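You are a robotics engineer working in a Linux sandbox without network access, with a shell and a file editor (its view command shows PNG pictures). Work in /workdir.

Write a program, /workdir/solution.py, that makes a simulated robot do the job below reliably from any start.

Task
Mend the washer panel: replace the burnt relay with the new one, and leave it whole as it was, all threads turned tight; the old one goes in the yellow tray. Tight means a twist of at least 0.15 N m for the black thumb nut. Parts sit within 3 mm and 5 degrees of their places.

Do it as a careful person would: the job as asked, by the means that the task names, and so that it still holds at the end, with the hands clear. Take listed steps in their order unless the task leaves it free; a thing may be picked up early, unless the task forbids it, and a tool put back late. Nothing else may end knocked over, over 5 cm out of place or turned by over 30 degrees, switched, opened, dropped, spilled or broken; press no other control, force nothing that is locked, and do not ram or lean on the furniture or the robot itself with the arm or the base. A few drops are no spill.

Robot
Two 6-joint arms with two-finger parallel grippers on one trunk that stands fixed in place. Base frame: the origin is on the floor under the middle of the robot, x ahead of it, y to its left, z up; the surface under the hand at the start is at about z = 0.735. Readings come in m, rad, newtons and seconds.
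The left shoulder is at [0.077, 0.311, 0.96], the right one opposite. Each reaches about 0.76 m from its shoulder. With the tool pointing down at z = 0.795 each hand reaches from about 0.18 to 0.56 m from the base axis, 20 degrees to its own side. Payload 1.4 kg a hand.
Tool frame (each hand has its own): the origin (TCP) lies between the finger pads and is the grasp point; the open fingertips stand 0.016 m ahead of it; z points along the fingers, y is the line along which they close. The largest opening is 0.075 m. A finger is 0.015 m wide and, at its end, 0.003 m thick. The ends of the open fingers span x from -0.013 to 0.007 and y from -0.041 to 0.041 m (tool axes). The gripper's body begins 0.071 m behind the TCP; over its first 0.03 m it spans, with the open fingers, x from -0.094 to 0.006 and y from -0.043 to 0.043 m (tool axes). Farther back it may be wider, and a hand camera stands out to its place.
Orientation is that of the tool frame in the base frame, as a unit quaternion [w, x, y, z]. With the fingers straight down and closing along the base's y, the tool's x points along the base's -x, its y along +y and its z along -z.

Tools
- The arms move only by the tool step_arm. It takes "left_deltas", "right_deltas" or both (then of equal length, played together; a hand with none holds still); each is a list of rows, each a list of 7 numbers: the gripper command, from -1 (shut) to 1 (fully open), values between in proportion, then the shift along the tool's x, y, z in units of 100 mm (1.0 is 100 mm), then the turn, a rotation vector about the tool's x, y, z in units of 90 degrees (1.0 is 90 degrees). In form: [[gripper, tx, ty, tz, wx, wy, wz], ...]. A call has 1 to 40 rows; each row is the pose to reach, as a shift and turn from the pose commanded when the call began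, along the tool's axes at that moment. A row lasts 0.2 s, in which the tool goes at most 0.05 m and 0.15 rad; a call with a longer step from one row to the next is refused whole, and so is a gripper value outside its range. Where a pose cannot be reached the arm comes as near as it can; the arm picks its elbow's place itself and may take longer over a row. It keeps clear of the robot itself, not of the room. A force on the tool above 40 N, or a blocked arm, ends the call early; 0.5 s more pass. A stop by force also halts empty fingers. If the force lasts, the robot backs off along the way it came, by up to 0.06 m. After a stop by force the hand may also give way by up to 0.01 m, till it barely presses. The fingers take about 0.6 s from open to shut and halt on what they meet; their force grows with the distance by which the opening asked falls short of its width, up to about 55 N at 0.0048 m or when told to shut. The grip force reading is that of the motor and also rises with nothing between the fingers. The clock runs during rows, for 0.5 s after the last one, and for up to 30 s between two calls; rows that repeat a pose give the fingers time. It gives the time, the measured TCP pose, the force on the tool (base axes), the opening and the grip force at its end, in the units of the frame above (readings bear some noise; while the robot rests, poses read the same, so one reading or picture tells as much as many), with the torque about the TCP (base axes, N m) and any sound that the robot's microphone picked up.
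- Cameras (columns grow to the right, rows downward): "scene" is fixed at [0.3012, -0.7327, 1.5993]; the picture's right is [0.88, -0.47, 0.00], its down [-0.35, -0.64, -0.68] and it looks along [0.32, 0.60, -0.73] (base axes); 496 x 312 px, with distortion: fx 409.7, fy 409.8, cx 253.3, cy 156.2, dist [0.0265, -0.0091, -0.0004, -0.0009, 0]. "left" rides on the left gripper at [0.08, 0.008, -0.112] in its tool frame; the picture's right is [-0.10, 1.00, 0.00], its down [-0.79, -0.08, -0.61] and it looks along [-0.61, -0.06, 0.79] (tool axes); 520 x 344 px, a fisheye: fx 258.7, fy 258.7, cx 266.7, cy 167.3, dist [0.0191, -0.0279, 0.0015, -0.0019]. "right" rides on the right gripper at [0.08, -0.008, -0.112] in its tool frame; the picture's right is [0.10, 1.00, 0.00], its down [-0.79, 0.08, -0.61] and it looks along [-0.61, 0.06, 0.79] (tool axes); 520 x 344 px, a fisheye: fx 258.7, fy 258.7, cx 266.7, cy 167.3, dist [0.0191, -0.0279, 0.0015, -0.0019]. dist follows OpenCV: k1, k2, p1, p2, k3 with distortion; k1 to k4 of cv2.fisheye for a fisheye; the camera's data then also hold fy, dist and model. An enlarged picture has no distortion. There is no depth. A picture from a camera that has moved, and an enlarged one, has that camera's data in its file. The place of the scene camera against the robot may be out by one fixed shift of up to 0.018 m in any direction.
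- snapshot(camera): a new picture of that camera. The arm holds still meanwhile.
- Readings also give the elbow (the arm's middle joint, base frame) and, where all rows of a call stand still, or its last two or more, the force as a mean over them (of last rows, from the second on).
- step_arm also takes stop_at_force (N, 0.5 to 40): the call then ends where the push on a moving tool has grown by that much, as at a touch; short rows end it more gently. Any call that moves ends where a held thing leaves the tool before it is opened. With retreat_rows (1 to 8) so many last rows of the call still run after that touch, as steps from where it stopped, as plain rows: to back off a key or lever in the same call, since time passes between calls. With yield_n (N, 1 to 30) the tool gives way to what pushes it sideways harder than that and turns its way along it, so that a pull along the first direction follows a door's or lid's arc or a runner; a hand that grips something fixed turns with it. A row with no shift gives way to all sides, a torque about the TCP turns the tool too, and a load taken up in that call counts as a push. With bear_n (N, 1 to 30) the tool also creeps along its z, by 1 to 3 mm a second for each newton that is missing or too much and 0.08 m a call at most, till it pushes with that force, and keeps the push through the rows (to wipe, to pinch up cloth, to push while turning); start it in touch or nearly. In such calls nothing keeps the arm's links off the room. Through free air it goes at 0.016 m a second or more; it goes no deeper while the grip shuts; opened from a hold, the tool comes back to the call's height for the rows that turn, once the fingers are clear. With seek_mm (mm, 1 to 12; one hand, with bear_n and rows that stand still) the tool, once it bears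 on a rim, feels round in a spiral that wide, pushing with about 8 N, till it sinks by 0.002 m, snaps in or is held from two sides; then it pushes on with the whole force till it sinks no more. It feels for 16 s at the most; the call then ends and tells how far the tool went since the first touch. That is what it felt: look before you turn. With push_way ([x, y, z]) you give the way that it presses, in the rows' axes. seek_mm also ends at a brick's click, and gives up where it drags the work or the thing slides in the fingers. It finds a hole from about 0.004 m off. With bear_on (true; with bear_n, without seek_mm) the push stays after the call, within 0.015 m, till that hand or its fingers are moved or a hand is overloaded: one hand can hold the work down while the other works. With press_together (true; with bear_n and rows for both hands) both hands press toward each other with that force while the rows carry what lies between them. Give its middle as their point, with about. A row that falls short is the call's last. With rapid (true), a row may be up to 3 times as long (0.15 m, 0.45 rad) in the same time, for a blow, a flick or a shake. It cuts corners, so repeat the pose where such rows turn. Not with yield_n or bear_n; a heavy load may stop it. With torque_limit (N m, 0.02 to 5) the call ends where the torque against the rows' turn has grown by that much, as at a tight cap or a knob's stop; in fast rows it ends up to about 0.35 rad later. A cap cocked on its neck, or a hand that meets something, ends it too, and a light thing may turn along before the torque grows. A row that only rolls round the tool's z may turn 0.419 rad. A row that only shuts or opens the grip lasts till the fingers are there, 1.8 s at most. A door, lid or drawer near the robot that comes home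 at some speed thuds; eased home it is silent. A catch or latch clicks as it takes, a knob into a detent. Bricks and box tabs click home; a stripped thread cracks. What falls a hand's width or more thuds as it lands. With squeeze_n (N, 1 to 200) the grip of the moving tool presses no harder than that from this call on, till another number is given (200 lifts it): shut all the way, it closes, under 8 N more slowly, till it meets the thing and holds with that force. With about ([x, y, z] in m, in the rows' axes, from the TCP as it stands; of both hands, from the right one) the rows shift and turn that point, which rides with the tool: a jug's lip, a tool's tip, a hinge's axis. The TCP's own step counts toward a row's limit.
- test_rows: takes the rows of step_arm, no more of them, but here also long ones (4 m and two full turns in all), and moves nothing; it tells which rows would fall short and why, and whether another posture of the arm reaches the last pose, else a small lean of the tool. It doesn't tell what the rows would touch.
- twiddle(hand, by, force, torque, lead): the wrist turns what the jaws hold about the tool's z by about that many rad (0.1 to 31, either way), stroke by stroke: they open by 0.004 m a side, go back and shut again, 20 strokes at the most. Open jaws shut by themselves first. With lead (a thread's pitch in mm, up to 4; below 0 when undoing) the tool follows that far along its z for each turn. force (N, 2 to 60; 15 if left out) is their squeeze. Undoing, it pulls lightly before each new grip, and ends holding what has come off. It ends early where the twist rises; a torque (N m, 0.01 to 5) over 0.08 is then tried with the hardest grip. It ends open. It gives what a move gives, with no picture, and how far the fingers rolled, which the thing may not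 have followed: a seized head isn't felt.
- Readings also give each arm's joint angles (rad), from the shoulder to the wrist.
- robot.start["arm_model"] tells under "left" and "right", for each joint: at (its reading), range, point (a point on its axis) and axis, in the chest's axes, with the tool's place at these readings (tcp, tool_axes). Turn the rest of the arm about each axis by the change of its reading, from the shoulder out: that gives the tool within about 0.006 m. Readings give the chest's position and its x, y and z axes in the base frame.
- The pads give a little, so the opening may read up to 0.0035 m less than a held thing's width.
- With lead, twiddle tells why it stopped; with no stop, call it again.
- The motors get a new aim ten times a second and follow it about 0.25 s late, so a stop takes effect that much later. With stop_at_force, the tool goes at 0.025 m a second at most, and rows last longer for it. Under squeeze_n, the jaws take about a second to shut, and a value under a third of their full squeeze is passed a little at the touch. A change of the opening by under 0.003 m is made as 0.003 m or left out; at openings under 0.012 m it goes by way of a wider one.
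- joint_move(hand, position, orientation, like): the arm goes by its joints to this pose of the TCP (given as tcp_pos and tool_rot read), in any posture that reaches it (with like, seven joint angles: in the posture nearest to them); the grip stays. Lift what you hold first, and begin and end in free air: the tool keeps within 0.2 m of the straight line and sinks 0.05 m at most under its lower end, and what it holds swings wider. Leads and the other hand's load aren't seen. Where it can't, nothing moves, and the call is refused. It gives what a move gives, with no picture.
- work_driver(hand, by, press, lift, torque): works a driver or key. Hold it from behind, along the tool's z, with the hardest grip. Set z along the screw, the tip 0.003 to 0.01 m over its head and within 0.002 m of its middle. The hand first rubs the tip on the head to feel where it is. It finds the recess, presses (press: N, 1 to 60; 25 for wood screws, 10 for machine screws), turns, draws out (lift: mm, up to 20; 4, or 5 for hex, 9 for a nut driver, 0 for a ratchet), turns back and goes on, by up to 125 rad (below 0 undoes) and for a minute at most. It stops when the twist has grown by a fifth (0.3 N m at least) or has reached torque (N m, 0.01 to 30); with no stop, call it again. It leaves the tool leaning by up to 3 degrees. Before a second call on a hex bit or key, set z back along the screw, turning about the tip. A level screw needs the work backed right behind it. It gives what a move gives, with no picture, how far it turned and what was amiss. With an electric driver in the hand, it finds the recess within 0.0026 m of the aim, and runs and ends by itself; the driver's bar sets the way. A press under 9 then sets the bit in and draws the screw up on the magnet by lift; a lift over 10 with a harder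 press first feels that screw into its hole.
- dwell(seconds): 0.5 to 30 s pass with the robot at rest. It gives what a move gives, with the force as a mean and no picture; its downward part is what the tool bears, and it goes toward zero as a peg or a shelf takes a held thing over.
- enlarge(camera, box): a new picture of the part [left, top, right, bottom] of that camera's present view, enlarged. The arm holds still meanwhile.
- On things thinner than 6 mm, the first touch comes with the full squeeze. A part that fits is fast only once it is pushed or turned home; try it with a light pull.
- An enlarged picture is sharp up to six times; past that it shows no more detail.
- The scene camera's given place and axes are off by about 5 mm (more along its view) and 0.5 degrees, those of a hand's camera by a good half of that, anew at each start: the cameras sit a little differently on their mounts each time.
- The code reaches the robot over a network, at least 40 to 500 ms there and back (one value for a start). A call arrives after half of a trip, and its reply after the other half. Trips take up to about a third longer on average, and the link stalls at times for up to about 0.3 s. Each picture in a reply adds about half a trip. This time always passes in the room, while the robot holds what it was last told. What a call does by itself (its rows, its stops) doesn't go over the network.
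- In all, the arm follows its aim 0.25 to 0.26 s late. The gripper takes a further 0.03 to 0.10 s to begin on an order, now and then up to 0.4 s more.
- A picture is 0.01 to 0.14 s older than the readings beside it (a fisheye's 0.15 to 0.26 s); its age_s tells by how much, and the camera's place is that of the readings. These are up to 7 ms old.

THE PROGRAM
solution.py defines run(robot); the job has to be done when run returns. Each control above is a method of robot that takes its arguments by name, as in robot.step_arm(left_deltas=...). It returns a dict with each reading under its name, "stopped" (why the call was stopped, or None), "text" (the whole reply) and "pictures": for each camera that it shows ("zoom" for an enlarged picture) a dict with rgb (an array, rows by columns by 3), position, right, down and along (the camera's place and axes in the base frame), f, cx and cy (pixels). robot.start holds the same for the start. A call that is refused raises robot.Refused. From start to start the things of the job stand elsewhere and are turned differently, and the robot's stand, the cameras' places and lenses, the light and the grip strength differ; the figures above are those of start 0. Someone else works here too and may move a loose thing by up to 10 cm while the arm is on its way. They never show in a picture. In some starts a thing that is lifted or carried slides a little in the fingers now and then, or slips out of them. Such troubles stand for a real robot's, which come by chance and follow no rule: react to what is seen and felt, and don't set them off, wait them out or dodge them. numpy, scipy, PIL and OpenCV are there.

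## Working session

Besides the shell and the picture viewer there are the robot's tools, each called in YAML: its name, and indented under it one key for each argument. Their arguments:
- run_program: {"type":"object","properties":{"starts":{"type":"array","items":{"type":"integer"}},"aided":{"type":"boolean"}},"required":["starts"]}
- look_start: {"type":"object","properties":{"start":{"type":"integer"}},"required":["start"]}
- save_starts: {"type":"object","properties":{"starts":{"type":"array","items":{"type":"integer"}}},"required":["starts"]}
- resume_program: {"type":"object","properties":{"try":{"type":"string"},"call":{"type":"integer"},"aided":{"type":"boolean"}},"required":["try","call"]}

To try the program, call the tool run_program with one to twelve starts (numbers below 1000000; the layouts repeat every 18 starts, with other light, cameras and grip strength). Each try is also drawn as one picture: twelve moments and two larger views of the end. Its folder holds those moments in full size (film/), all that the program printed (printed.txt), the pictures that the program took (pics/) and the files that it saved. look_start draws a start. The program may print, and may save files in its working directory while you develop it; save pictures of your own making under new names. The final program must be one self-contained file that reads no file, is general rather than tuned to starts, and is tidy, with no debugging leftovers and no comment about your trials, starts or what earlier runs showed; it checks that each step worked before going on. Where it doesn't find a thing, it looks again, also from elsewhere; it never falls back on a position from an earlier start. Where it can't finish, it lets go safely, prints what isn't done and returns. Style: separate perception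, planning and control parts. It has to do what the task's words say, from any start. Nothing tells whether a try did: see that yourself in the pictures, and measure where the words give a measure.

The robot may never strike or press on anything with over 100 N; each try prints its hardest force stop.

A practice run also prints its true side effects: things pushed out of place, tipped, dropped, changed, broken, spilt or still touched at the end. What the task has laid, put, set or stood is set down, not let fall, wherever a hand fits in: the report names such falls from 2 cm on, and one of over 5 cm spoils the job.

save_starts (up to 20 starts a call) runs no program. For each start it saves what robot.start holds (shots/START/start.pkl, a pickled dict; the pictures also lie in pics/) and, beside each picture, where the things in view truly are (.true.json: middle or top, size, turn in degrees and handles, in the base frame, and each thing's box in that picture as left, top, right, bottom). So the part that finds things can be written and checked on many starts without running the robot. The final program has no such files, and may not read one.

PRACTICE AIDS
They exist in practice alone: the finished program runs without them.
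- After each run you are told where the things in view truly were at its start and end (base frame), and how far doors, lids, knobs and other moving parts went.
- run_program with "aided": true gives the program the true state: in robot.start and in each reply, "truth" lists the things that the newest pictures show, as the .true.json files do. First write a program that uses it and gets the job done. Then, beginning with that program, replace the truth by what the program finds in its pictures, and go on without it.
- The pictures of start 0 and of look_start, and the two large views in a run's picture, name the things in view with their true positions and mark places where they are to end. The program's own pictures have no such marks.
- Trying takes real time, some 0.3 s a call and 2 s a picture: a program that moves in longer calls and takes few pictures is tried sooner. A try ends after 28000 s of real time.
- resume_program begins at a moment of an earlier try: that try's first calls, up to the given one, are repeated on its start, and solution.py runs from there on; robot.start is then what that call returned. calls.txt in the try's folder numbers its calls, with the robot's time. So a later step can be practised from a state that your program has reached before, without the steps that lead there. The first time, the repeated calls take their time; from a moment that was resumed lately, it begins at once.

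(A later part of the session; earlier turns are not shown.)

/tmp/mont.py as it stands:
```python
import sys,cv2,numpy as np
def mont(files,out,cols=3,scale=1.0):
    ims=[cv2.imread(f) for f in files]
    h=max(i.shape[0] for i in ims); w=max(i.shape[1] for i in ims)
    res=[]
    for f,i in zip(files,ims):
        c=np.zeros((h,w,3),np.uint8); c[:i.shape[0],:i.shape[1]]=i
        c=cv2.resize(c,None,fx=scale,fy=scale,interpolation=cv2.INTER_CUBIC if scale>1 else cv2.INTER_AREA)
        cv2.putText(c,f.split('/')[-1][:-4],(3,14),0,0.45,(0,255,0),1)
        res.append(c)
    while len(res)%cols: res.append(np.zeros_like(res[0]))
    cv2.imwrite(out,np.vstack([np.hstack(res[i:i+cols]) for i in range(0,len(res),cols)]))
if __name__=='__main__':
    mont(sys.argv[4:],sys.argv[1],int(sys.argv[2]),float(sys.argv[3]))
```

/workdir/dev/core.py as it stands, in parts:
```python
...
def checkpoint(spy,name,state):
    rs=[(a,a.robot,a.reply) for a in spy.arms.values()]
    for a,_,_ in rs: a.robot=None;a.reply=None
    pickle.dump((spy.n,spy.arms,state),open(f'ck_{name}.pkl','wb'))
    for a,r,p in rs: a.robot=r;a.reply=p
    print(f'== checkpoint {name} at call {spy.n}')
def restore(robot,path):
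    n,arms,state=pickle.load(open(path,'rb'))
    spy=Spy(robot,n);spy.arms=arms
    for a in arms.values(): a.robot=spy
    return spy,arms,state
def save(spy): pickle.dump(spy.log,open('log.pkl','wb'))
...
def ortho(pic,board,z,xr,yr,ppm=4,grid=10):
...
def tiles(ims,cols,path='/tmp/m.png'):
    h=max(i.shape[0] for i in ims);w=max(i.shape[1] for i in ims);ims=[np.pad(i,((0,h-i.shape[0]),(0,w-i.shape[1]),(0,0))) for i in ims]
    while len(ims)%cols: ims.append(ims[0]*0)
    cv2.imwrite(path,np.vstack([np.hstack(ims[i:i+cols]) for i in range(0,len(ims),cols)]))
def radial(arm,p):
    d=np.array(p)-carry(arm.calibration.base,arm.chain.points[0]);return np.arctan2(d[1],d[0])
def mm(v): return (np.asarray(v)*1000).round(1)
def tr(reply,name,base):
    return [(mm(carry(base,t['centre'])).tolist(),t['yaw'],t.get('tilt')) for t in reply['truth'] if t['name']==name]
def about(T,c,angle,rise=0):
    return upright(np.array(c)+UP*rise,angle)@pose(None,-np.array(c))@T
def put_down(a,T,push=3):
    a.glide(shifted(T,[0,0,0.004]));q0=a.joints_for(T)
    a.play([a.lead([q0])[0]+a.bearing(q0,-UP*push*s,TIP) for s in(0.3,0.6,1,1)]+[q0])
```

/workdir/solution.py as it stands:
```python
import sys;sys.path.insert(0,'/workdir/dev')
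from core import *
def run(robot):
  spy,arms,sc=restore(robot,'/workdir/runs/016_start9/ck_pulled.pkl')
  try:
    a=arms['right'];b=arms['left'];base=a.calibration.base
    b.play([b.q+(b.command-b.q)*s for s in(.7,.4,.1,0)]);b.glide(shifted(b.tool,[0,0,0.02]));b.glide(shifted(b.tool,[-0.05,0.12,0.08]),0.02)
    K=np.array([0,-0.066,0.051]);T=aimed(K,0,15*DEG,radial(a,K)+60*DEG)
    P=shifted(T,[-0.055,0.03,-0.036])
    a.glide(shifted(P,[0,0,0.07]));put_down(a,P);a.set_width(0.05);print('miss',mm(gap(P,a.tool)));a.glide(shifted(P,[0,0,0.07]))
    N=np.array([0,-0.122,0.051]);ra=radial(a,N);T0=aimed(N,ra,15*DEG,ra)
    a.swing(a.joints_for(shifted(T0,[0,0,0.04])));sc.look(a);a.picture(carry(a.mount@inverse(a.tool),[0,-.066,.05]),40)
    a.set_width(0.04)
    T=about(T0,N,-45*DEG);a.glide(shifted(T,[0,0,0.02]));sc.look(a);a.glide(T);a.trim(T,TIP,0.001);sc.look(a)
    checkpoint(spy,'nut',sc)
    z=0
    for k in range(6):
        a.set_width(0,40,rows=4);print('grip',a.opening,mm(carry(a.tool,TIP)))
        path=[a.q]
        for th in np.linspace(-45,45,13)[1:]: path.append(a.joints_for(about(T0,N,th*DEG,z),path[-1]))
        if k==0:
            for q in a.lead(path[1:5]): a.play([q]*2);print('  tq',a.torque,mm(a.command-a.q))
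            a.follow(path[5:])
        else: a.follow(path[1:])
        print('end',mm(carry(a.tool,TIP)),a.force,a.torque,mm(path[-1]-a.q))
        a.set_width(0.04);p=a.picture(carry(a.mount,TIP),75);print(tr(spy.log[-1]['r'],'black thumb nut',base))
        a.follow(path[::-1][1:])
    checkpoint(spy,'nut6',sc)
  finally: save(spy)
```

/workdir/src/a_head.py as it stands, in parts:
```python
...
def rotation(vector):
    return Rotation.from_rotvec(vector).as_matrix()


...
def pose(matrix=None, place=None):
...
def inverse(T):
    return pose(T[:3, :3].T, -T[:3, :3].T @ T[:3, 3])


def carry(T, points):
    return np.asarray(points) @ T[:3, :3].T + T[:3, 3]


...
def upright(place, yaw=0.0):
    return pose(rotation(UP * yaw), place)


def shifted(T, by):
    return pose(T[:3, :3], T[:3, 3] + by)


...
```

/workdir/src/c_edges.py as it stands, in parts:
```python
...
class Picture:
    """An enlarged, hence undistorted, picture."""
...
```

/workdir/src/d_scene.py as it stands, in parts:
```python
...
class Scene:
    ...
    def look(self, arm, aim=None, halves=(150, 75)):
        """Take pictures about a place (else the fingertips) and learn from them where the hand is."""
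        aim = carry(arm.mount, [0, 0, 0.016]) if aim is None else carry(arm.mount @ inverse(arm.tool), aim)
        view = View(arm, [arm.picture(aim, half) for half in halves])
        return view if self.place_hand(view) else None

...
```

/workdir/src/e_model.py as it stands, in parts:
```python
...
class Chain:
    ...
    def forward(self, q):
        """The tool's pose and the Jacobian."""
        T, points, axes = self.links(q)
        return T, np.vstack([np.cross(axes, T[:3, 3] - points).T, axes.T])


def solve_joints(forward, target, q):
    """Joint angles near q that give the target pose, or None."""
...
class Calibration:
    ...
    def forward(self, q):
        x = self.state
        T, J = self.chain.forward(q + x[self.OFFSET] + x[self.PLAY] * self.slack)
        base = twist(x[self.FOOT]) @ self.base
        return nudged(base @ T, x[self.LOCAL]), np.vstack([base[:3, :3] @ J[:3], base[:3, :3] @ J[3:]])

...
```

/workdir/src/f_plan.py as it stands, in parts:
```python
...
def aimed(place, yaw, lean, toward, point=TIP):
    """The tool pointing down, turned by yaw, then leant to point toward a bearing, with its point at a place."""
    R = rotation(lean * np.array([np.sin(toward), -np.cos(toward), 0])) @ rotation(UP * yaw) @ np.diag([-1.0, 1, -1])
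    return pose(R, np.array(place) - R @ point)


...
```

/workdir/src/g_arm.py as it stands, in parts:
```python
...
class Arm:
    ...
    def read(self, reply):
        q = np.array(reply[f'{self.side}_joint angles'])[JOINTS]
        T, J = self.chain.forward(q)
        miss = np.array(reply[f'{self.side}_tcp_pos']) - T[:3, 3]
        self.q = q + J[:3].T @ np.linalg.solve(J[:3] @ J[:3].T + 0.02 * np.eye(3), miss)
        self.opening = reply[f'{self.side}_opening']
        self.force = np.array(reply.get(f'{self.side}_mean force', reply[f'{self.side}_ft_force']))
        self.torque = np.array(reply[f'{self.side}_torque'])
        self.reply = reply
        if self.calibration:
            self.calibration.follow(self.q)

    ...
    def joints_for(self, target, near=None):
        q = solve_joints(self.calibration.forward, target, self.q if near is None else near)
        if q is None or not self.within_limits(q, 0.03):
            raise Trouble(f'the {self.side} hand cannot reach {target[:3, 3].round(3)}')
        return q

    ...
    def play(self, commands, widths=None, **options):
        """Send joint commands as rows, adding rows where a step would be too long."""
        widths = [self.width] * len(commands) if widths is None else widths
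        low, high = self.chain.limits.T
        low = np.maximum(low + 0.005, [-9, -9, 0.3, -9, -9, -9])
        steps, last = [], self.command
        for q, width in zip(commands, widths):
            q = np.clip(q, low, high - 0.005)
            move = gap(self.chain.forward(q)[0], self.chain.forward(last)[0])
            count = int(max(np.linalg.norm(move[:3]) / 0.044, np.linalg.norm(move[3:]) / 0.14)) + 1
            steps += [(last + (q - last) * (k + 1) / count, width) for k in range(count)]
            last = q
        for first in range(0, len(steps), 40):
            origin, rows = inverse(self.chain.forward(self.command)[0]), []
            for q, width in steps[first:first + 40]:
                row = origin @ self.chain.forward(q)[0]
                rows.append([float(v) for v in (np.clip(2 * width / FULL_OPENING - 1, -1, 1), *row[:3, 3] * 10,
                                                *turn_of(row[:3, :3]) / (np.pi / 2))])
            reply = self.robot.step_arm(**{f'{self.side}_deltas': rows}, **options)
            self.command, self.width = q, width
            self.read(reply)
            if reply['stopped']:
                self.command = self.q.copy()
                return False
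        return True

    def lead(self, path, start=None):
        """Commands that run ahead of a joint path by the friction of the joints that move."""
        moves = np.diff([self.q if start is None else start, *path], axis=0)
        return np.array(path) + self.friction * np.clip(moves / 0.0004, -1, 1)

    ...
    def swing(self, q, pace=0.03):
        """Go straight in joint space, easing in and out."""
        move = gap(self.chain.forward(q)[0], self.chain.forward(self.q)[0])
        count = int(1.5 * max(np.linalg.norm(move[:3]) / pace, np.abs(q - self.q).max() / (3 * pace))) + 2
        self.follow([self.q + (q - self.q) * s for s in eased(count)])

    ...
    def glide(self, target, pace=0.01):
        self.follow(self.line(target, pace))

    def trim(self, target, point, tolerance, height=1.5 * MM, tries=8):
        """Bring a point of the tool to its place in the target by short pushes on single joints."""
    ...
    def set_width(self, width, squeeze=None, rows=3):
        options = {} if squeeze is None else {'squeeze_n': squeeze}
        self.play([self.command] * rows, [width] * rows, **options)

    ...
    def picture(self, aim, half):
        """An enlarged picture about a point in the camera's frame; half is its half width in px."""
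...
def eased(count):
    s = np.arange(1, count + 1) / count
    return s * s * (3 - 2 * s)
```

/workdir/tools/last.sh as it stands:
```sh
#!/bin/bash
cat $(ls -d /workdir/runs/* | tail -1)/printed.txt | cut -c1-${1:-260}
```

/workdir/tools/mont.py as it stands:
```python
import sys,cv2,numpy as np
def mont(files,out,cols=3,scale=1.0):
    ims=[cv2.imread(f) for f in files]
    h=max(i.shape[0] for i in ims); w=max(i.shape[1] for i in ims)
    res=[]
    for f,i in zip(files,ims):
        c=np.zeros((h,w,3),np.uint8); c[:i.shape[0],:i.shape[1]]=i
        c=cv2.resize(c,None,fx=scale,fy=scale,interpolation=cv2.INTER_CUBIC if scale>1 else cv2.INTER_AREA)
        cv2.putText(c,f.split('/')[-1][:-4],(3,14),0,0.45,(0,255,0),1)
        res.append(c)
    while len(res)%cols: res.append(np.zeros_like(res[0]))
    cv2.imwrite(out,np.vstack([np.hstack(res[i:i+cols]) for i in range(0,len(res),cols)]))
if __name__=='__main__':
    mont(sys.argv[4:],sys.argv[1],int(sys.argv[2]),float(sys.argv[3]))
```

```bash
cd /workdir; cat > dev/logs.py <<'EOF'
from core import *
def replay(run,ck=None,start=None):
    L=pickle.load(open(f'/workdir/runs/{run}/log.pkl','rb'))
    n,arms,_=pickle.load(open(f'/workdir/runs/{ck}','rb'))
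    out={s:[] for s in arms}
    for e in L:
        if e['kind']!='step_arm': continue
        for s,a in arms.items():
            rows=e['kw'].get(s+'_deltas')
            a.read(e['r'])
            if rows is None: continue
            o=a.chain.forward(a.command)[0]
            for r in rows:
                r=np.array(r);a.command=solve_joints(a.chain.forward,o@pose(rotation(r[4:]*np.pi/2),r[1:4]/10),a.command)
            if e['r']['stopped']: a.command=a.q.copy()
            T,J=a.chain.forward(a.q)
            out[s].append(dict(n=e['n'],q=a.q,qc=a.command,tau=-J.T@np.r_[e['r'][s+'_ft_force'],a.torque],r=e['r'],rows=rows))
    return out,arms
EOF
cat > /tmp/t.py <<'EOF'
import sys;sys.path.insert(0,'/workdir/dev')
from logs import *
K=np.array([80,80,80,10,10,10.])
for run,ck in(('016_start9','009_start9/ck_knob.pkl'),('017_start9','016_start9/ck_pulled.pkl')):
    o,arms=replay(run,ck)
    for e in o['right'][:36]: print(e['n'],mm(e['qc']-e['q']).round(),mm(e['tau']/K).round(),mm(e['qc']-e['q']-e['tau']/K).round())
print(pickle.load(open('runs/017_start9/ck_nut6.pkl','rb'))[1]['right'].friction)
EOF
python /tmp/t.py
```

```text
30 [  1. -12. -10.   5.   0.  -0.] [-4. -7.  1. 36.  7. -8.] [  5.  -5. -11. -31.  -6.   8.]
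31 [-2.  3.  1. -6. -5.  5.] [ -2.   2.   0. -12.  -1.  -1.] [-1.  1.  1.  6. -4.  6.]
34 [ -2.  10.   6. -14.  -8.   0.] [  -6.    5.  -11. -114.   15.    2.] [  4.   5.  17. 101. -22.  -2.]
35 [-2.  0.  2. -6.  0. -0.] [  7.  22.  29. 139.  -4. -11.] [  -8.  -22.  -27. -145.    4.   11.]
36 [-0.  9. -2. -6. -4. -0.] [  -5.  -15.  -31. -187.   -1.   13.] [  5.  24.  29. 181.  -4. -13.]
37 [ 1.  9.  0. -7. -3.  0.] [ -1.   0. -11. -91.  -3.   2.] [ 2.  9. 11. 84.  0. -2.]
38 [ 0.  9.  2. -8. -4.  0.] [  7.  10.  10.  41. -20.  -2.] [ -7.  -1.  -9. -50.  16.   2.]
39 [-1.  1. -0. -8.  3. -0.] [  3.  15.  21. 105.   4.  -8.] [  -4.  -14.  -21. -112.   -1.    8.]
40 [ 0.  8.  0. -9. -2.  0.] [ -2.  -2.  -8. -62.  -1.   4.] [ 2.  9.  9. 53. -1. -4.]
41 [ 0.  1. -0. -9.  2.  0.] [ 12.  17.  20.  92. -21.   1.] [ -12.  -15.  -20. -100.   23.   -1.]
42 [ -1.   8.   0. -10.  -2.  -0.] [ -3.   7.  -2. -48.  11.   1.] [  3.   0.   2.  38. -13.  -1.]
45 [-0.  9. -0. -5. -4.  0.] [ -1.   3. -10. -93.  -2.   7.] [ 1.  6. 10. 87. -3. -7.]
46 [ 0. 10. -0. -6. -5.  0.] [  -6.    2.  -15. -128.    9.    8.] [  6.   8.  15. 122. -14.  -8.]
47 [ 1. 10.  0. -6. -6.  0.] [ -4.   8.  -4. -64.  14.  -1.] [  5.   2.   4.  58. -20.   1.]
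48 [ 1. 10. -0. -7. -2. -0.] [  -9.  -12.  -31. -207.   11.    8.] [ 10.  22.  31. 200. -13.  -8.]
49 [-1. 11.  1. -8. -2.  0.] [ 0. 15. 10. 12.  2.  1.] [ -1.  -4.  -8. -20.  -5.  -1.]
50 [ 1. 12. -1. -8. -2.  0.] [ -10.   -8.  -27. -190.   10.    5.] [ 10.  20.  26. 182. -12.  -5.]
51 [ -1.  10.   5. -13.   0.  -0.] [ -5.   5.  -6. -72.  12.   2.] [  4.   4.  11.  59. -12.  -2.]
52 [  1.   7.   4. -13.   0.  -0.] [  -2.  -12.  -23. -143.   -4.   10.] [  3.  19.  27. 129.   4. -10.]
63 [  1.   5.   8. -13.   0.  -0.] [ -7.   5.  -0. -32.  19. -10.] [  8.   0.   8.  19. -19.  10.]
64 [  1. -19. -12.   5. -22.   4.] [  -8.  -39.  -45. -201.  -19.   16.] [ 10.  20.  33. 206.  -3. -12.]
66 [  2. -41. -21.   9. -45.   8.] [ -10.  -69.  -63. -223.  -48.   20.] [ 11.  28.  42. 232.   3. -12.]
68 [  1. -62. -30.  15. -68.  13.] [ -5. -69. -44. -62. -71.  14.] [ 6.  7. 14. 78.  3. -2.]
70 [  4. -31.  -0. -12. -31.  13.] [  1.  -8.  -1.  23. -24.   7.] [  4. -23.   1. -35.  -7.   6.]
72 [ 1.  6. -8.  7. -0. -3.] [  -6.  -19.  -31. -183.    6.   11.] [  8.  25.  23. 190.  -6. -14.]
79 [  3. -11.   2.  -4.   2.   0.] [  6.   6.  17.  98. -10.  -4.] [  -4.  -17.  -14. -102.   12.    4.]
80 [  4.  18.  10. -35.   2.  -3.] [ 10.  37.  36. 115. -18. -12.] [  -6.  -19.  -26. -149.   20.    8.]
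81 [  2.  17.  -3. -35.   5.  -1.] [ -0.  23.   9. -11.  -8.   3.] [  2.  -6. -12. -24.  12.  -4.]
82 [ -4.  18.  -3. -33.  17.  -5.] [ -4.  13.  -2. -61.  24.  -2.] [-0.  5. -1. 28. -8. -2.]
83 [ -1.  -8. -14.   5.   3.  -4.] [ -8. -18. -16. -39.   7.   1.] [ 6. 10.  1. 44. -4. -5.]
84 [ -1. -14.   8.  -9.   6.  -4.] [  2.  14.  31. 168.   1.   1.] [  -2.  -28.  -23. -178.    5.   -5.]
88 [ -0. -14.   8.  -9.   6.  -4.] [ -2.   9.  20. 106.   7.   1.] [   1.  -23.  -12. -116.   -1.   -5.]
89 [-0. -1.  2. -1.  3.  8.] [0. 1. 2. 8. 0. 6.] [ -0.  -2.   1. -10.   2.   2.]
92 [ 1.  3.  2. -6. -0. -2.] [-6.  4.  1. -7. 14. -2.] [  7.  -1.   1.   1. -14.  -0.]
93 [ 2. -6. -5. -1.  2. -0.] [-3. -7. -1. 18. 10. -4.] [  4.   1.  -4. -19.  -8.   4.]
94 [ 0. -8. -0.  1. -0.  0.] [ -4.  10.  26. 148.  14. -25.] [   4.  -18.  -26. -148.  -14.   25.]
95 [ 0. -1. -6.  3. -0. -0.] [ -0.  -5. -14. -83.   4.   7.] [ 1.  3.  8. 86. -4. -7.]
96 [-0. -2.  0.  5.  0.  0.] [ -0.  10.  24. 137.   1. -17.] [  -0.  -11.  -24. -132.   -0.   17.]
99 [-1. -2. -0.  3. -2.  1.] [-2. 10. 18. 88.  5. -9.] [  2. -12. -19. -84.  -6.  10.]
100 [ -5. -23.  17. -19. -14. -26.] [ -4.  19.  42. 214.   7. -36.] [  -1.  -42.  -24. -234.  -21.   10.]
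101 [ -6. -23.  17. -18. -15. -25.] [ -5.  16.  37. 200.   7. -30.] [  -1.  -38.  -20. -218.  -22.    5.]
102 [ -6. -22.  16. -16. -14. -18.] [ -2.  17.  40. 214.   2. -26.] [  -4.  -40.  -24. -229.  -16.    7.]
103 [ -6. -22.  16. -15. -15. -20.] [ -4.  15.  37. 202.   1. -18.] [  -3.  -37.  -21. -217.  -17.   -2.]
104 [ -3.  11.  -6.   7.   0. -10.] [  -2.   -4.  -19. -114.   -2.  -20.] [ -0.  15.  13. 121.   3.  10.]
105 [-3. 11. -5.  7.  0. -8.] [  -5.  -11.  -25. -137.   16.  -26.] [  3.  22.  19. 144. -16.  17.]
107 [ 1.  3. -4.  0.  1.  8.] [ -2.  -5. -10. -53.   2.  11.] [ 3.  8.  6. 53. -1. -3.]
108 [ 1.  3. -4.  5.  6.  4.] [  5.  -2.  -9. -50.  -8.  13.] [-4.  5.  5. 55. 14. -9.]
109 [-0.  7. -7.  6. -9. -7.] [ -0.  -8. -17. -93.  -4. -19.] [-0. 14. 10. 99. -4. 11.]
110 [ 0.  6. -6.  5. -9. -7.] [  3.  -2. -10. -61. -10. -13.] [-3.  8.  4. 66.  1.  6.]
112 [-2.  1. -4.  3.  2.  4.] [  -3.  -11.  -21. -106.    9.   11.] [  1.  12.  17. 108.  -7.  -6.]
113 [-2.  1. -3.  1.  2.  3.] [  1.  -8. -17. -87.  -9.  15.] [ -2.  10.  14.  88.  11. -12.]
114 [ -0.   1.  -6.   6. -14.  -7.] [  -3.   -8.  -22. -126.   -4.  -21.] [  3.   9.  16. 132.  -9.  14.]
115 [ -0.   1.  -6.   6. -11.  -7.] [ -1.  -2. -10. -58.   0. -13.] [  1.   3.   4.  64. -11.   6.]
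117 [-2.  9. -9.  0.  7.  3.] [   2.  -18.  -38. -205.   -2.   33.] [ -4.  28.  29. 206.   9. -30.]
118 [-2.  9. -7.  2.  7.  3.] [  -2.  -12.  -25. -133.    6.   20.] [  0.  21.  18. 135.   1. -17.]
119 [  1.   0.  -3.  -1. -20.  -9.] [  4.  -8. -16. -81. -32. -12.] [-3.  8. 13. 80. 12.  2.]
120 [  1.   0.  -2.  -2. -10.  -9.] [ -4.  -8.  -8. -30.   8.  -7.] [  5.   8.   6.  28. -17.  -2.]
122 [-2.  7. -4. -1.  4.  1.] [  -1.  -14.  -31. -169.    4.   23.] [ -1.  21.  27. 168.   0. -22.]
123 [-2.  7. -4.  1.  7.  1.] [ -5.  -4. -14. -79.  15.  11.] [  3.  12.  10.  80.  -8. -10.]
124 [  1.   5. -14.   8. -22.  -7.] [  0. -10. -18. -92. -11. -16.] [  1.  15.   5. 100. -11.   9.]
125 [  1.   5. -14.   7. -11.  -7.] [  -4.  -13.  -26. -131.    6.  -22.] [  5.  18.  11. 138. -17.  14.]
[0.006  0.0272 0.0162 0.015  0.0149 0.0167]
```

```bash
cd /workdir; cat > solution.py <<'EOF'
import sys;sys.path.insert(0,'/workdir/dev')
from core import *
def run(robot):
  spy,arms,sc=restore(robot,'/workdir/runs/017_start9/ck_nut6.pkl')
  try:
    a=arms['right'];b=arms['left'];base=a.calibration.base
    a.friction=np.array([0.006,0.026,0.016,0.010,0.011,0.011])
    N=np.array([0,-0.122,0.053]);ra=radial(a,N);T0=aimed(N,ra,15*DEG,ra)
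    a.glide(about(T0,N,-60*DEG));sc.look(a)
    z=0;ilc=np.zeros(6);t=time.time()
    for k in range(30):
        path=[a.q]
        for th in np.linspace(-60,60,17): path.append(a.joints_for(about(T0,N,th*DEG,z),path[-1]))
        path=path[1:]
        go=a.lead(path[1:],path[0]);back=a.lead(path[-2::-1],path[-1])+np.linspace(0,1,16)[:,None]*ilc
        a.play([a.command,*go,go[-1]],[0]*18);g=(mm(carry(a.tool,TIP)),a.torque[2])
        a.play([a.command,*back,back[-1]],[0.04]*18)
        ilc+=0.5*(path[0]-a.q)
        if k%3==2:
            a.picture(carry(a.mount,TIP),60)
        T=tr(spy.log[-1]['r'],'black thumb nut',base)[-1]
        print(k,*g,mm(carry(a.tool,TIP)),mm(ilc).round(),T,a.reply['time_s'],round(time.time()-t))
        z=(T[0][2]-52)*MM-0.001
        if k in(5,11,17,23): checkpoint(spy,f'n{k}',sc)
  finally: save(spy)
EOF
```

```text
(no output)
```

resume_program:
  try: "017_start9"
  call: 132
  aided: true

```text
start 9: the program ran to its end; ended at 545 s after 73 calls; force stops 0; side effects: none; picture: runs/018_start9/film.png
truly, at the start (base frame, m): white fascia middle [0.48, -0.015, 0.768], turned -90.0 degrees; new relay middle [0.43, 0.197, 0.752], turned -21.0 degrees; black thumb nut middle [0.48, 0.107, 0.787], turned -90.0 degrees; black thumb nut middle [0.48, -0.137, 0.787], turned -90.0 degrees; programme knob middle [0.48, -0.081, 0.789], turned -90.0 degrees; scrap top [0.48, -0.27, 0.748], turned -90.0 degrees; yellow tray middle [0.48, -0.27, 0.755], turned -90.0 degrees; control panel housing middle [0.48, -0.015, 0.768], turned -90.0 degrees; panel kit board middle [0.48, -0.015, 0.743], turned -90.0 degrees; blue t-shirt middle [0.526, 0.467, 0.781], its own corners (two of the hem, then the upper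 outer ends) [[0.569, 0.565, 0.737], [0.55, 0.533, 0.736], [0.486, 0.564, 0.766], [0.5, 0.563, 0.739]], the middle of its top edge [0.505, 0.408, 0.814], 12% lying open; yellow towel middle [0.509, -0.487, 0.759], its own corners [[0.527, -0.403, 0.738], [0.583, -0.493, 0.74], [0.541, -0.637, 0.748], [0.532, -0.422, 0.775]], 24% lying open
truly, at the end (base frame, m): white fascia middle [0.481, -0.015, 0.768], turned -90.0 degrees; new relay middle [0.43, 0.197, 0.752], turned -21.0 degrees; black thumb nut middle [0.48, 0.107, 0.787], turned -90.0 degrees; black thumb nut middle [0.481, -0.136, 0.793], turned 97.0 degrees; programme knob middle [0.418, -0.05, 0.753], turned -91.0 degrees; scrap top [0.48, -0.27, 0.748], turned -90.0 degrees; control panel housing middle [0.481, -0.015, 0.768], turned -90.0 degrees; panel kit board middle [0.48, -0.015, 0.743], turned -90.0 degrees; yellow tray middle [0.48, -0.27, 0.755], turned -90.0 degrees; control panel leaflet middle [0.764, -0.275, 0.868], turned -87.0 degrees; yellow towel middle [0.509, -0.487, 0.759], its own corners [[0.527, -0.403, 0.738], [0.583, -0.493, 0.74], [0.541, -0.637, 0.748], [0.532, -0.422, 0.775]], 24% lying open; blue t-shirt middle [0.526, 0.467, 0.781], its own corners (two of the hem, then the upper outer ends) [[0.569, 0.565, 0.737], [0.55, 0.533, 0.736], [0.486, 0.564, 0.766], [0.5, 0.563, 0.739]], the middle of its top edge [0.505, 0.408, 0.814], 12% lying open
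 56.9] [-2. -4. -3.  4. -3. 11.] ([1.0, -122.0, 57.0], -24.0, 0) 352.8 137
11 [  -0.5 -120.8   57. ] -0.09 [   0.4 -122.    57.5] [-1. -5. -1.  3. -3. 10.] ([1.0, -122.0, 57.0], 96.0, 0) 362.7 149
== checkpoint n11 at call 163
12 [  -0.4 -120.8   57. ] -0.09 [  -0.3 -122.1   56.2] [-1. -5. -2.  4. -2. 10.] ([1.0, -122.0, 58.0], -143.0, 0) 373.2 159
13 [  -0.6 -120.7   56.1] -0.09 [   0.6 -121.1   57.9] [-1. -5. -3.  7.  0. 12.] ([0.0, -122.0, 58.0], -23.0, 0) 383.3 171
14 [  -0.6 -121.5   57.9] -0.07 [  -0.9 -122.5   57.8] [-1. -4. -4.  7. -1. 11.] ([1.0, -122.0, 58.0], 97.0, 0) 393.2 185
15 [  -0.3 -120.7   57.6] -0.09 [   0.3 -121.6   58.3] [-2. -4. -4.  6. -1. 11.] ([1.0, -121.0, 58.0], -143.0, 0) 403.6 199
16 [  -0.  -120.8   57.7] -0.1 [   0.1 -122.    57.5] [-1. -5. -3.  6. -0. 10.] ([1.0, -122.0, 58.0], -24.0, 0) 413.6 211
17 [   0.2 -121.    57.8] -0.05 [  -0.5 -122.8   57.8] [-1. -4. -4.  6. -1. 11.] ([1.0, -122.0, 58.0], 97.0, 0) 423.6 223
== checkpoint n17 at call 177
18 [  -0.4 -120.3   57.5] -0.08 [  -0.4 -121.3   58.2] [-2. -5. -4.  5. -2.  9.] ([1.0, -122.0, 58.0], -141.0, 0) 434.0 236
19 [  -0.3 -121.4   57.9] -0.09 [   0.6 -122.2   58.1] [-1. -6. -2.  4. -1. 12.] ([1.0, -121.0, 58.0], -21.0, 0) 444.0 248
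20 [  -0.7 -120.5   57.9] -0.09 [  -0.4 -121.8   58. ] [-1. -6. -1.  2.  1.  9.] ([0.0, -122.0, 58.0], 97.0, 0) 454.1 261
21 [  -0.2 -120.    57.8] -0.05 [   0.5 -121.2   58.2] [-1. -5. -2.  5.  1.  7.] ([0.0, -121.0, 58.0], -142.0, 0) 464.6 275
22 [  -0.3 -121.    57.6] -0.08 [   0.4 -122.4   58.1] [-1. -6. -1.  4. -0.  7.] ([1.0, -122.0, 58.0], -24.0, 0) 474.6 288
23 [   0.1 -120.4   57.6] -0.07 [  -0.5 -122.3   57.8] [-1. -5. -2.  5. -0. 11.] ([1.0, -122.0, 58.0], 97.0, 0) 484.6 301
== checkpoint n23 at call 191
24 [  -0.4 -121.1   57.6] -0.08 [   0.1 -122.1   58.5] [-2. -4. -3.  5. -1. 10.] ([1.0, -122.0, 58.0], -144.0, 0) 494.8 313
25 [  -0.2 -120.8   57.6] -0.06 [  -0.8 -122.3   57.5] [-1. -4. -5.  6. -0. 11.] ([1.0, -122.0, 58.0], -23.0, 0) 504.8 325
26 [   0.2 -120.8   57.4] -0.06 [   0.9 -122.4   58.2] [-1. -5. -2.  4. -1. 12.] ([1.0, -122.0, 58.0], 97.0, 0) 514.8 338
27 [   0.  -120.3   57.8] -0.07 [  -0.9 -121.8   58. ] [-2. -4. -3.  4. -2. 11.] ([1.0, -122.0, 58.0], -141.0, 0) 525.0 350
28 [  -0.6 -120.9   57.6] -0.06 [   0.7 -121.8   58. ] [-1. -5. -3.  4. -1. 10.] ([1.0, -121.0, 58.0], -21.0, 0) 535.0 364
29 [  -0.3 -119.6   57.6] -0.08 [  -0.  -121.8   57.6] [-1. -6. -2.  5.  0. 11.] ([1.0, -121.0, 58.0], 97.0, 0) 545.0 377
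```

```bash
cd /workdir; tools/last.sh | head -14;  python tools/mont.py /tmp/m.png 4 0.75 $(ls runs/018_start9/pics/*zoom*.png | tail -10 | sed -n '1p;3p;5p;10p') ; ls runs/017_start9/pics/*zoom*.png | tail -14
```

```text
   look right n=560 share=0.72 surprise [ 0.2  2.3  0.5 -2.5  0.9  0.5] [0.09 0.1  0.16 2.44 1.38 1.24]
0 [  -0.7 -122.5   52.5] -0.1 [  -1.8 -124.1   49.1] [ 0. -3. -2.  2.  0.  5.] ([1.0, -123.0, 54.0], -152.0, 0) 252.3 13
1 [  -1.7 -122.1   49.6] -0.1 [  -0.1 -122.1   53.2] [-1. -4. -1.  2. -1.  8.] ([0.0, -123.0, 54.0], -32.0, 0) 262.3 27
2 [  -0.2 -121.5   53.3] -0.05 [  -0.8 -122.5   54.2] [-1. -4. -1.  1. -1. 10.] ([0.0, -123.0, 54.0], 88.0, 0) 272.1 40
3 [  -0.1 -121.4   54.5] -0.1 [  -0.7 -122.1   53.9] [-1. -3. -3.  2. -1. 11.] ([1.0, -122.0, 55.0], -151.0, 0) 282.3 51
4 [  -0.4 -121.3   54. ] -0.1 [   1.5 -121.3   55. ] [-0. -4. -2.  4. -0. 11.] ([1.0, -122.0, 55.0], -31.0, 0) 292.3 62
5 [   0.1 -120.5   55.2] -0.11 [  -0.4 -121.8   54.7] [-0. -3. -4.  5.  1. 11.] ([1.0, -122.0, 55.0], 90.0, 0) 302.0 74
== checkpoint n5 at call 149
6 [  -0.2 -120.9   54.6] -0.09 [   0.8 -121.9   54.2] [-1. -6.  0.  3. -0. 11.] ([1.0, -122.0, 56.0], -149.0, 0) 312.4 86
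7 [   0.  -120.2   54.4] -0.11 [  -0.4 -122.4   56.3] [-0. -6. -0.  3. -0. 12.] ([1.0, -122.0, 56.0], -28.0, 0) 322.4 99
8 [  -0.3 -120.5   55.9] -0.09 [  -0.1 -121.2   56.4] [-2. -6.  0.  2. -1. 10.] ([1.0, -122.0, 56.0], 93.0, 0) 332.6 112
9 [  -0.2 -121.3   56.3] -0.11 [  -0.1 -122.5   55.8] [-2. -5. -1.  3. -2. 10.] ([1.0, -122.0, 57.0], -146.0, 0) 342.8 124
10 [  -0.3 -120.7   55.7] -0.08 [  -0.1 -122.4   56.9] [-2. -4. -3.  4. -3. 11.] ([1.0, -122.0, 57.0], -24.0, 0) 352.8 137
11 [  -0.5 -120.8   57. ] -0.09 [   0.4 -122.    57.5] [-1. -5. -1.  3. -3. 10.] ([1.0, -122.0, 57.0], 96.0, 0) 362.7 149
runs/017_start9/pics/096_zoom.png
runs/017_start9/pics/109_zoom.png
runs/017_start9/pics/110_zoom.png
runs/017_start9/pics/111_zoom.png
runs/017_start9/pics/115_zoom.png
runs/017_start9/pics/116_zoom.png
runs/017_start9/pics/123_zoom.png
runs/017_start9/pics/124_zoom.png
runs/017_start9/pics/133_zoom.png
runs/017_start9/pics/139_zoom.png
runs/017_start9/pics/145_zoom.png
runs/017_start9/pics/151_zoom.png
runs/017_start9/pics/157_zoom.png
runs/017_start9/pics/163_zoom.png
```

View /tmp/m.png

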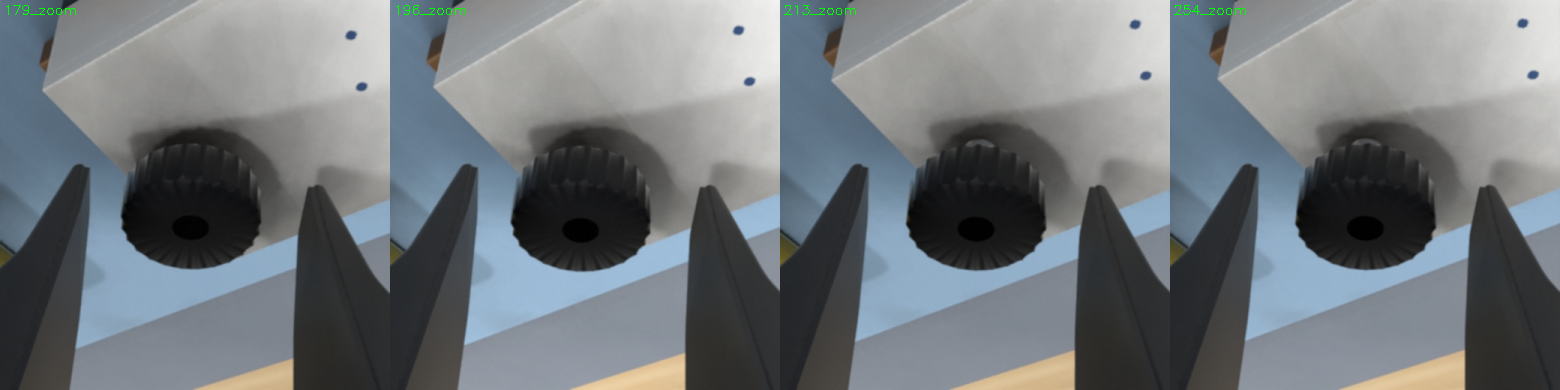

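```bash
cd /workdir; python - <<'EOF'
s=open('src/g_arm.py').read()
s=s.replace("count = int(max(np.linalg.norm(move[:3]) / 0.044, np.linalg.norm(move[3:]) / 0.14)) + 1","count = int(max(np.linalg.norm(move[:3]) / 0.044, np.linalg.norm(move[3:]) / 0.14) / (3 if options.get('rapid') else 1)) + 1")
open('src/g_arm.py','w').write(s)
EOF
cat > /tmp/t.py <<'EOF'
import sys;sys.path.insert(0,'/workdir/dev')
from core import *
n,arms,sc=pickle.load(open('runs/018_start9/ck_n17.pkl','rb'))
a,b=arms['right'],arms['left']
for arm,yaw,tw in((a,90,90),(a,-90,90),(b,-90,-90),(b,90,-90)):
  for lean in(0,10,20,30):
    try: print(arm.side,yaw,lean,arm.joints_for(aimed([0,0,.028],yaw*DEG,lean*DEG,tw*DEG)),arm.joints_for(aimed([-.185,0,.007],yaw*DEG,lean*DEG,tw*DEG)))
    except Trouble: print(arm.side,yaw,lean,'no')
ims=[]
for s in(0,3,9,14):
    st=pickle.load(open(f'shots/{s}/start.pkl','rb'));import json
    c=[t for t in json.load(open(f'shots/{s}/pics/000_scene.true.json'))['things'] if t['name']=='panel kit board'][0]['centre']
    p=Picture(st['pictures']['scene']);ims.append(ortho(p,inverse(p.camera)@upright([c[0],c[1],.735]),0,(-400,200),(-500,500),0.75,100))
tiles(ims,2)
EOF
python /tmp/t.py
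```

```text
right 90 0 [ 0.671   1.3207  0.5114  1.2773  1.5434 -0.9453] [ 0.9609  0.7455  1.7227  0.6409  1.5434 -0.6554]
right 90 10 [ 0.6208  1.0996  0.9323  0.9766  1.4009 -0.9881] [ 0.9105  0.6303  1.9152  0.4262  1.4356 -0.6981]
right 90 20 [ 0.5662  0.9787  1.1735  0.7669  1.2491 -1.0214] [ 0.8522  0.5427  2.0881  0.2127  1.3142 -0.7329]
right 90 30 [ 0.5089  0.9018  1.3541  0.5832  1.0895 -1.0441] [ 0.7865  0.4885  2.242  -0.0066  1.1795 -0.7574]
right -90 0 no
right -90 10 no
right -90 20 no
right -90 30 no
left -90 0 no
left -90 10 [ 0.6471  1.1983  0.7319  1.0696  1.3865 -0.8186] [ 0.9368  0.6878  1.8062  0.4688  1.4238 -0.5289]
left -90 20 [ 0.5958  1.04    1.0513  0.8119  1.2391 -0.8472] [ 0.8847  0.5951  1.9942  0.2394  1.3093 -0.5571]
left -90 30 [ 0.5417  0.9466  1.2672  0.6002  1.084  -0.8637] [ 0.8263  0.5364  2.1607  0.0035  1.1829 -0.5738]
left 90 0 no
left 90 10 no
left 90 20 no
left 90 30 no
```

View /tmp/m.png

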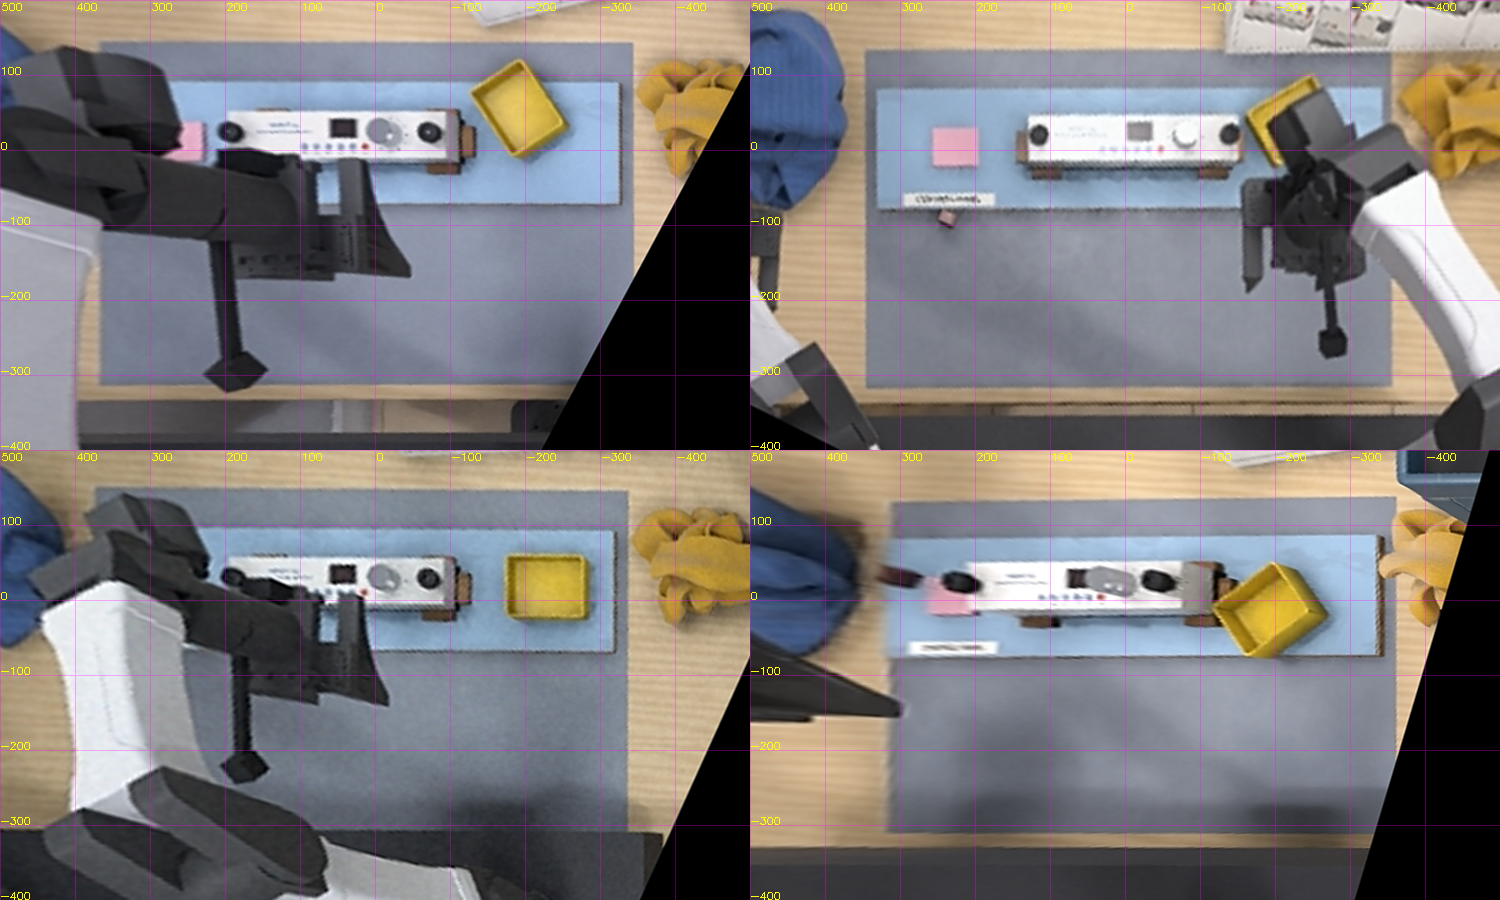

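```bash
cd /workdir; cat > solution.py <<'EOF'
import sys;sys.path.insert(0,'/workdir/dev')
from core import *
def run(robot):
  spy,arms,sc=restore(robot,'/workdir/runs/018_start9/ck_n17.pkl')
  try:
    a=arms['right'];b=arms['left'];base=a.calibration.base;t=time.time()
    def lift_nut(a,N,P,nut):
        ra=radial(a,N);T0=aimed(N,ra,15*DEG,ra)
        a.glide(T0);a.trim(T0,TIP,0.001);a.set_width(0,40,1);print('grip',a.opening,mm(carry(a.tool,TIP)))
        a.glide(shifted(T0,[0,0,0.03]));nut.pose=None;sc.look(a);print(tr(spy.log[-1]['r'],'black thumb nut',base))
        a.picture(carry(a.mount,TIP),45)
        T=aimed([*P,N[2]-0.051],ra,15*DEG,ra)
        a.glide(shifted(T,[0,0,0.08]),0.02);a.glide(shifted(T,[0,0,0.02]),0.02);put_down(a,T);a.set_width(0.045,rows=1);print('miss',mm(gap(T,a.tool)))
        a.glide(shifted(T,[0,0,0.02]));a.picture(carry(a.mount,TIP),75);print(tr(spy.log[-1]['r'],'black thumb nut',base))
        a.glide(shifted(T,[0,0,0.1]),0.02)
    lift_nut(a,np.array([0,-0.122,0.058]),[-0.13,-0.17],sc.nuts[1])
    N=np.array([0,0.122,0.052]);ra=radial(b,N);T0=aimed(N,ra,15*DEG,ra);S=75
    b.swing(b.joints_for(shifted(about(T0,N,-S*DEG),[0,0,0.04])));b.set_width(0.04,40,1);sc.look(b)
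    b.glide(about(T0,N,-S*DEG));b.trim(about(T0,N,-S*DEG),TIP,0.001)
    ilc=np.zeros(6)
    for k in range(16):
        n=[9,12,15][min(2,k//5)];n=[14,11,9,8][k//4]
        z=min(6,k*S/180)*MM
        path=[b.q]
        for s in np.r_[0,eased(n)]: path.append(b.joints_for(about(T0,N,(2*s-1)*S*DEG,z),path[-1]))
        path=path[1:]
        go=b.lead(path[1:],path[0]);back=b.lead(path[-2::-1],path[-1])+np.linspace(0,1,n)[:,None]*ilc
        b.play([b.command,*go,go[-1],go[-1],*back],[0]*(n+2)+[0.04]*(n+1),rapid=True)
        ilc+=0.5*(path[0]-b.q)
        print(k,n,mm(carry(b.tool,TIP)),mm(ilc).round(),tr(b.reply,'black thumb nut',base)[0],tr(b.reply,'white fascia',base),b.reply['time_s'],round(time.time()-t))
    N[2]=0.058;lift_nut(b,N,[-0.13,0.14],sc.nuts[0])
    b.swing(b.joints_for(aimed([-0.08,0.2,0.15],0,15*DEG,0)));sc.look(b)
    T=aimed([0,0,.028],90*DEG,15*DEG,90*DEG)
    a.set_width(0.075,rows=1);a.swing(a.joints_for(shifted(T,[0,0,0.07])));sc.look(a);a.glide(shifted(T,[0,0,0.025]));sc.look(a)
    for p in([0,-.122,.045],[0,-.066,.045]): a.picture(carry(a.mount@inverse(a.tool),p),30)
    a.glide(T);a.trim(T,TIP,0.0007);a.set_width(0,40,1);print('grip',a.opening)
    checkpoint(spy,'fascia',sc)
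    sc.fascia.pose=None
    for h in(0.01,0.02,0.05):
        a.glide(shifted(T,[0,0,h]),0.004);print(h,mm(gap(a.tool,T)),tr(a.reply,'white fascia',base),tr(a.reply,'control panel housing',base))
        b.picture(carry(b.mount@inverse(b.tool),[0,0.05,0.04]),100);a.picture(carry(a.mount,TIP),150)
    checkpoint(spy,'lifted',sc)
  finally: save(spy)
EOF
```

```text
(no output)
```

resume_program:
  try: "018_start9"
  call: 177
  aided: true

```text
start 9: the program ran to its end; ended at 682 s after 94 calls; force stops 0; side effects: cp fascia is still touched; picture: runs/019_start9/film.png
truly, at the start (base frame, m): white fascia middle [0.48, -0.015, 0.768], turned -90.0 degrees; new relay middle [0.43, 0.197, 0.752], turned -21.0 degrees; black thumb nut middle [0.48, 0.107, 0.787], turned -90.0 degrees; black thumb nut middle [0.48, -0.137, 0.787], turned -90.0 degrees; programme knob middle [0.48, -0.081, 0.789], turned -90.0 degrees; scrap top [0.48, -0.27, 0.748], turned -90.0 degrees; yellow tray middle [0.48, -0.27, 0.755], turned -90.0 degrees; control panel housing middle [0.48, -0.015, 0.768], turned -90.0 degrees; panel kit board middle [0.48, -0.015, 0.743], turned -90.0 degrees; blue t-shirt middle [0.526, 0.467, 0.781], its own corners (two of the hem, then the upper outer ends) [[0.569, 0.565, 0.737], [0.55, 0.533, 0.736], [0.486, 0.564, 0.766], [0.5, 0.563, 0.739]], the middle of its top edge [0.505, 0.408, 0.814], 12% lying open; yellow towel middle [0.509, -0.487, 0.759], its own corners [[0.527, -0.403, 0.738], [0.583, -0.493, 0.74], [0.541, -0.637, 0.748], [0.532, -0.422, 0.775]], 24% lying open
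truly, at the end (base frame, m): white fascia middle [0.476, -0.018, 0.805], turned -90.0 degrees; new relay middle [0.43, 0.197, 0.752], turned -21.0 degrees; black thumb nut middle [0.345, 0.127, 0.742], turned 122.0 degrees; black thumb nut middle [0.348, -0.188, 0.742], turned 97.0 degrees; programme knob middle [0.418, -0.05, 0.753], turned -91.0 degrees; scrap top [0.48, -0.27, 0.748], turned -90.0 degrees; control panel housing middle [0.48, -0.015, 0.768], turned -90.0 degrees; panel kit board middle [0.48, -0.015, 0.743], turned -90.0 degrees; yellow tray middle [0.48, -0.27, 0.755], turned -90.0 degrees; blue t-shirt middle [0.526, 0.467, 0.781], its own corners (two of the hem, then the upper outer ends) [[0.569, 0.565, 0.737], [0.55, 0.533, 0.736], [0.486, 0.564, 0.766], [0.5, 0.563, 0.739]], the middle of its top edge [0.505, 0.408, 0.814], 12% lying open; control panel leaflet middle [0.764, -0.275, 0.868], turned -87.0 degrees
 -24.] ([0.0, 122.0, 54.0], -66.0, 0) [([0.0, 0.0, 33.0], -90.0, 0)] 520.1 86
5 11 [ -0.1 122.2  53.8] [  0.  -0.  -4.   9.  -6. -27.] ([0.0, 122.0, 54.0], 81.0, 0) [([0.0, 0.0, 33.0], -90.0, 0)] 526.7 92
6 11 [  0.5 121.2  54.1] [ -0.  -2.  -2.   9.  -5. -29.] ([0.0, 122.0, 55.0], -130.0, 0) [([0.0, 0.0, 33.0], -90.0, 0)] 533.1 99
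7 11 [ -0.7 122.2  54.3] [ -0.  -1.  -4.  11.  -5. -29.] ([0.0, 122.0, 55.0], 19.0, 0) [([0.0, 0.0, 33.0], -90.0, 0)] 539.7 106
8 9 [ -0.5 122.4  55.3] [ -0.   0.  -7.  14.  -6. -36.] ([0.0, 122.0, 56.0], 168.0, 0) [([0.0, 0.0, 33.0], -90.0, 0)] 545.9 112
9 9 [ -0.1 122.3  56.2] [ -0.   0.  -7.  12.  -6. -32.] ([0.0, 122.0, 56.0], -45.0, 0) [([0.0, 0.0, 33.0], -90.0, 0)] 552.1 119
10 9 [  0.8 122.6  56.2] [  1.   1.  -7.  14.  -8. -39.] ([0.0, 122.0, 56.0], 103.0, 0) [([0.0, 0.0, 33.0], -90.0, 0)] 558.2 126
11 9 [  1.2 121.2  56.7] [  1.  -2.  -4.  13.  -7. -42.] ([0.0, 122.0, 57.0], -108.0, 0) [([0.0, 0.0, 33.0], -90.0, 0)] 564.6 133
12 8 [  0.4 122.2  57.1] [  1.  -1.  -3.  14.  -8. -47.] ([0.0, 122.0, 57.0], 41.0, 0) [([0.0, 0.0, 33.0], -90.0, 0)] 571.4 141
13 8 [  0.3 122.2  57.4] [  1.  -1.  -4.  16.  -9. -51.] ([0.0, 122.0, 58.0], -171.0, 0) [([0.0, 0.0, 33.0], -90.0, 0)] 578.2 149
14 8 [  0.  122.   58.7] [  1.   1.  -5.  16.  -8. -52.] ([-1.0, 122.0, 58.0], -25.0, 0) [([0.0, 0.0, 33.0], -90.0, 0)] 585.0 157
15 8 [ -0.8 122.8  58.2] [  2.  -0.  -4.  11.  -8. -40.] ([0.0, 122.0, 58.0], 124.0, 0) [([0.0, 0.0, 33.0], -90.0, 0)] 591.9 164
grip 0.0238 [  1.9 121.8  57.4]
   look left n=658 share=0.78 surprise [ 0.8 -0.  -0.5 -8.9  9.7 -5.3] [0.07 0.11 0.24 1.54 1.33 0.79]
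[([-4.0, 124.0, 85.0], 122.0, 1), ([-132.0, -173.0, 7.0], 97.0, 0)]
miss [ 2.1 -2.1  1.1 -8.6 -8.4 -2. ]
[([-135.0, 142.0, 7.0], 122.0, 0), ([-132.0, -173.0, 7.0], 97.0, 0)]
   look left n=655 share=0.84 surprise [-1.2  0.   0.8 -4.6  5.3  4.5] [0.27 0.51 0.3  2.61 1.58 1.44]
   look right n=664 share=0.86 surprise [ 0.9 -1.8 -1.6  0.1 30.3 -5.3] [0.1  0.2  0.18 2.67 0.98 1.12]
   look right n=613 share=0.90 surprise [-0.8 -0.4 -0.3 -2.5 -1.6 -1. ] [0.06 0.09 0.1  2.95 1.37 0.91]
grip 0.0576
== checkpoint fascia at call 262
0.01 [-0.2 -0.2  5.8 -4.8  2.9 -0.6] [([-1.0, 0.0, 37.0], -90.0, 0)] [([0.0, 0.0, 33.0], -90.0, 0)]
0.02 [-0.  -0.1 13.8 -6.1  3.6  1.4] [([-1.0, -1.0, 44.0], -90.0, 0)] [([0.0, 0.0, 33.0], -90.0, 0)]
0.05 [ -3.4  -2.1  41.1 -18.1  20.    1.8] [([-4.0, -3.0, 71.0], -90.0, 2)] [([0.0, 0.0, 33.0], -90.0, 0)]
== checkpoint lifted at call 271
```

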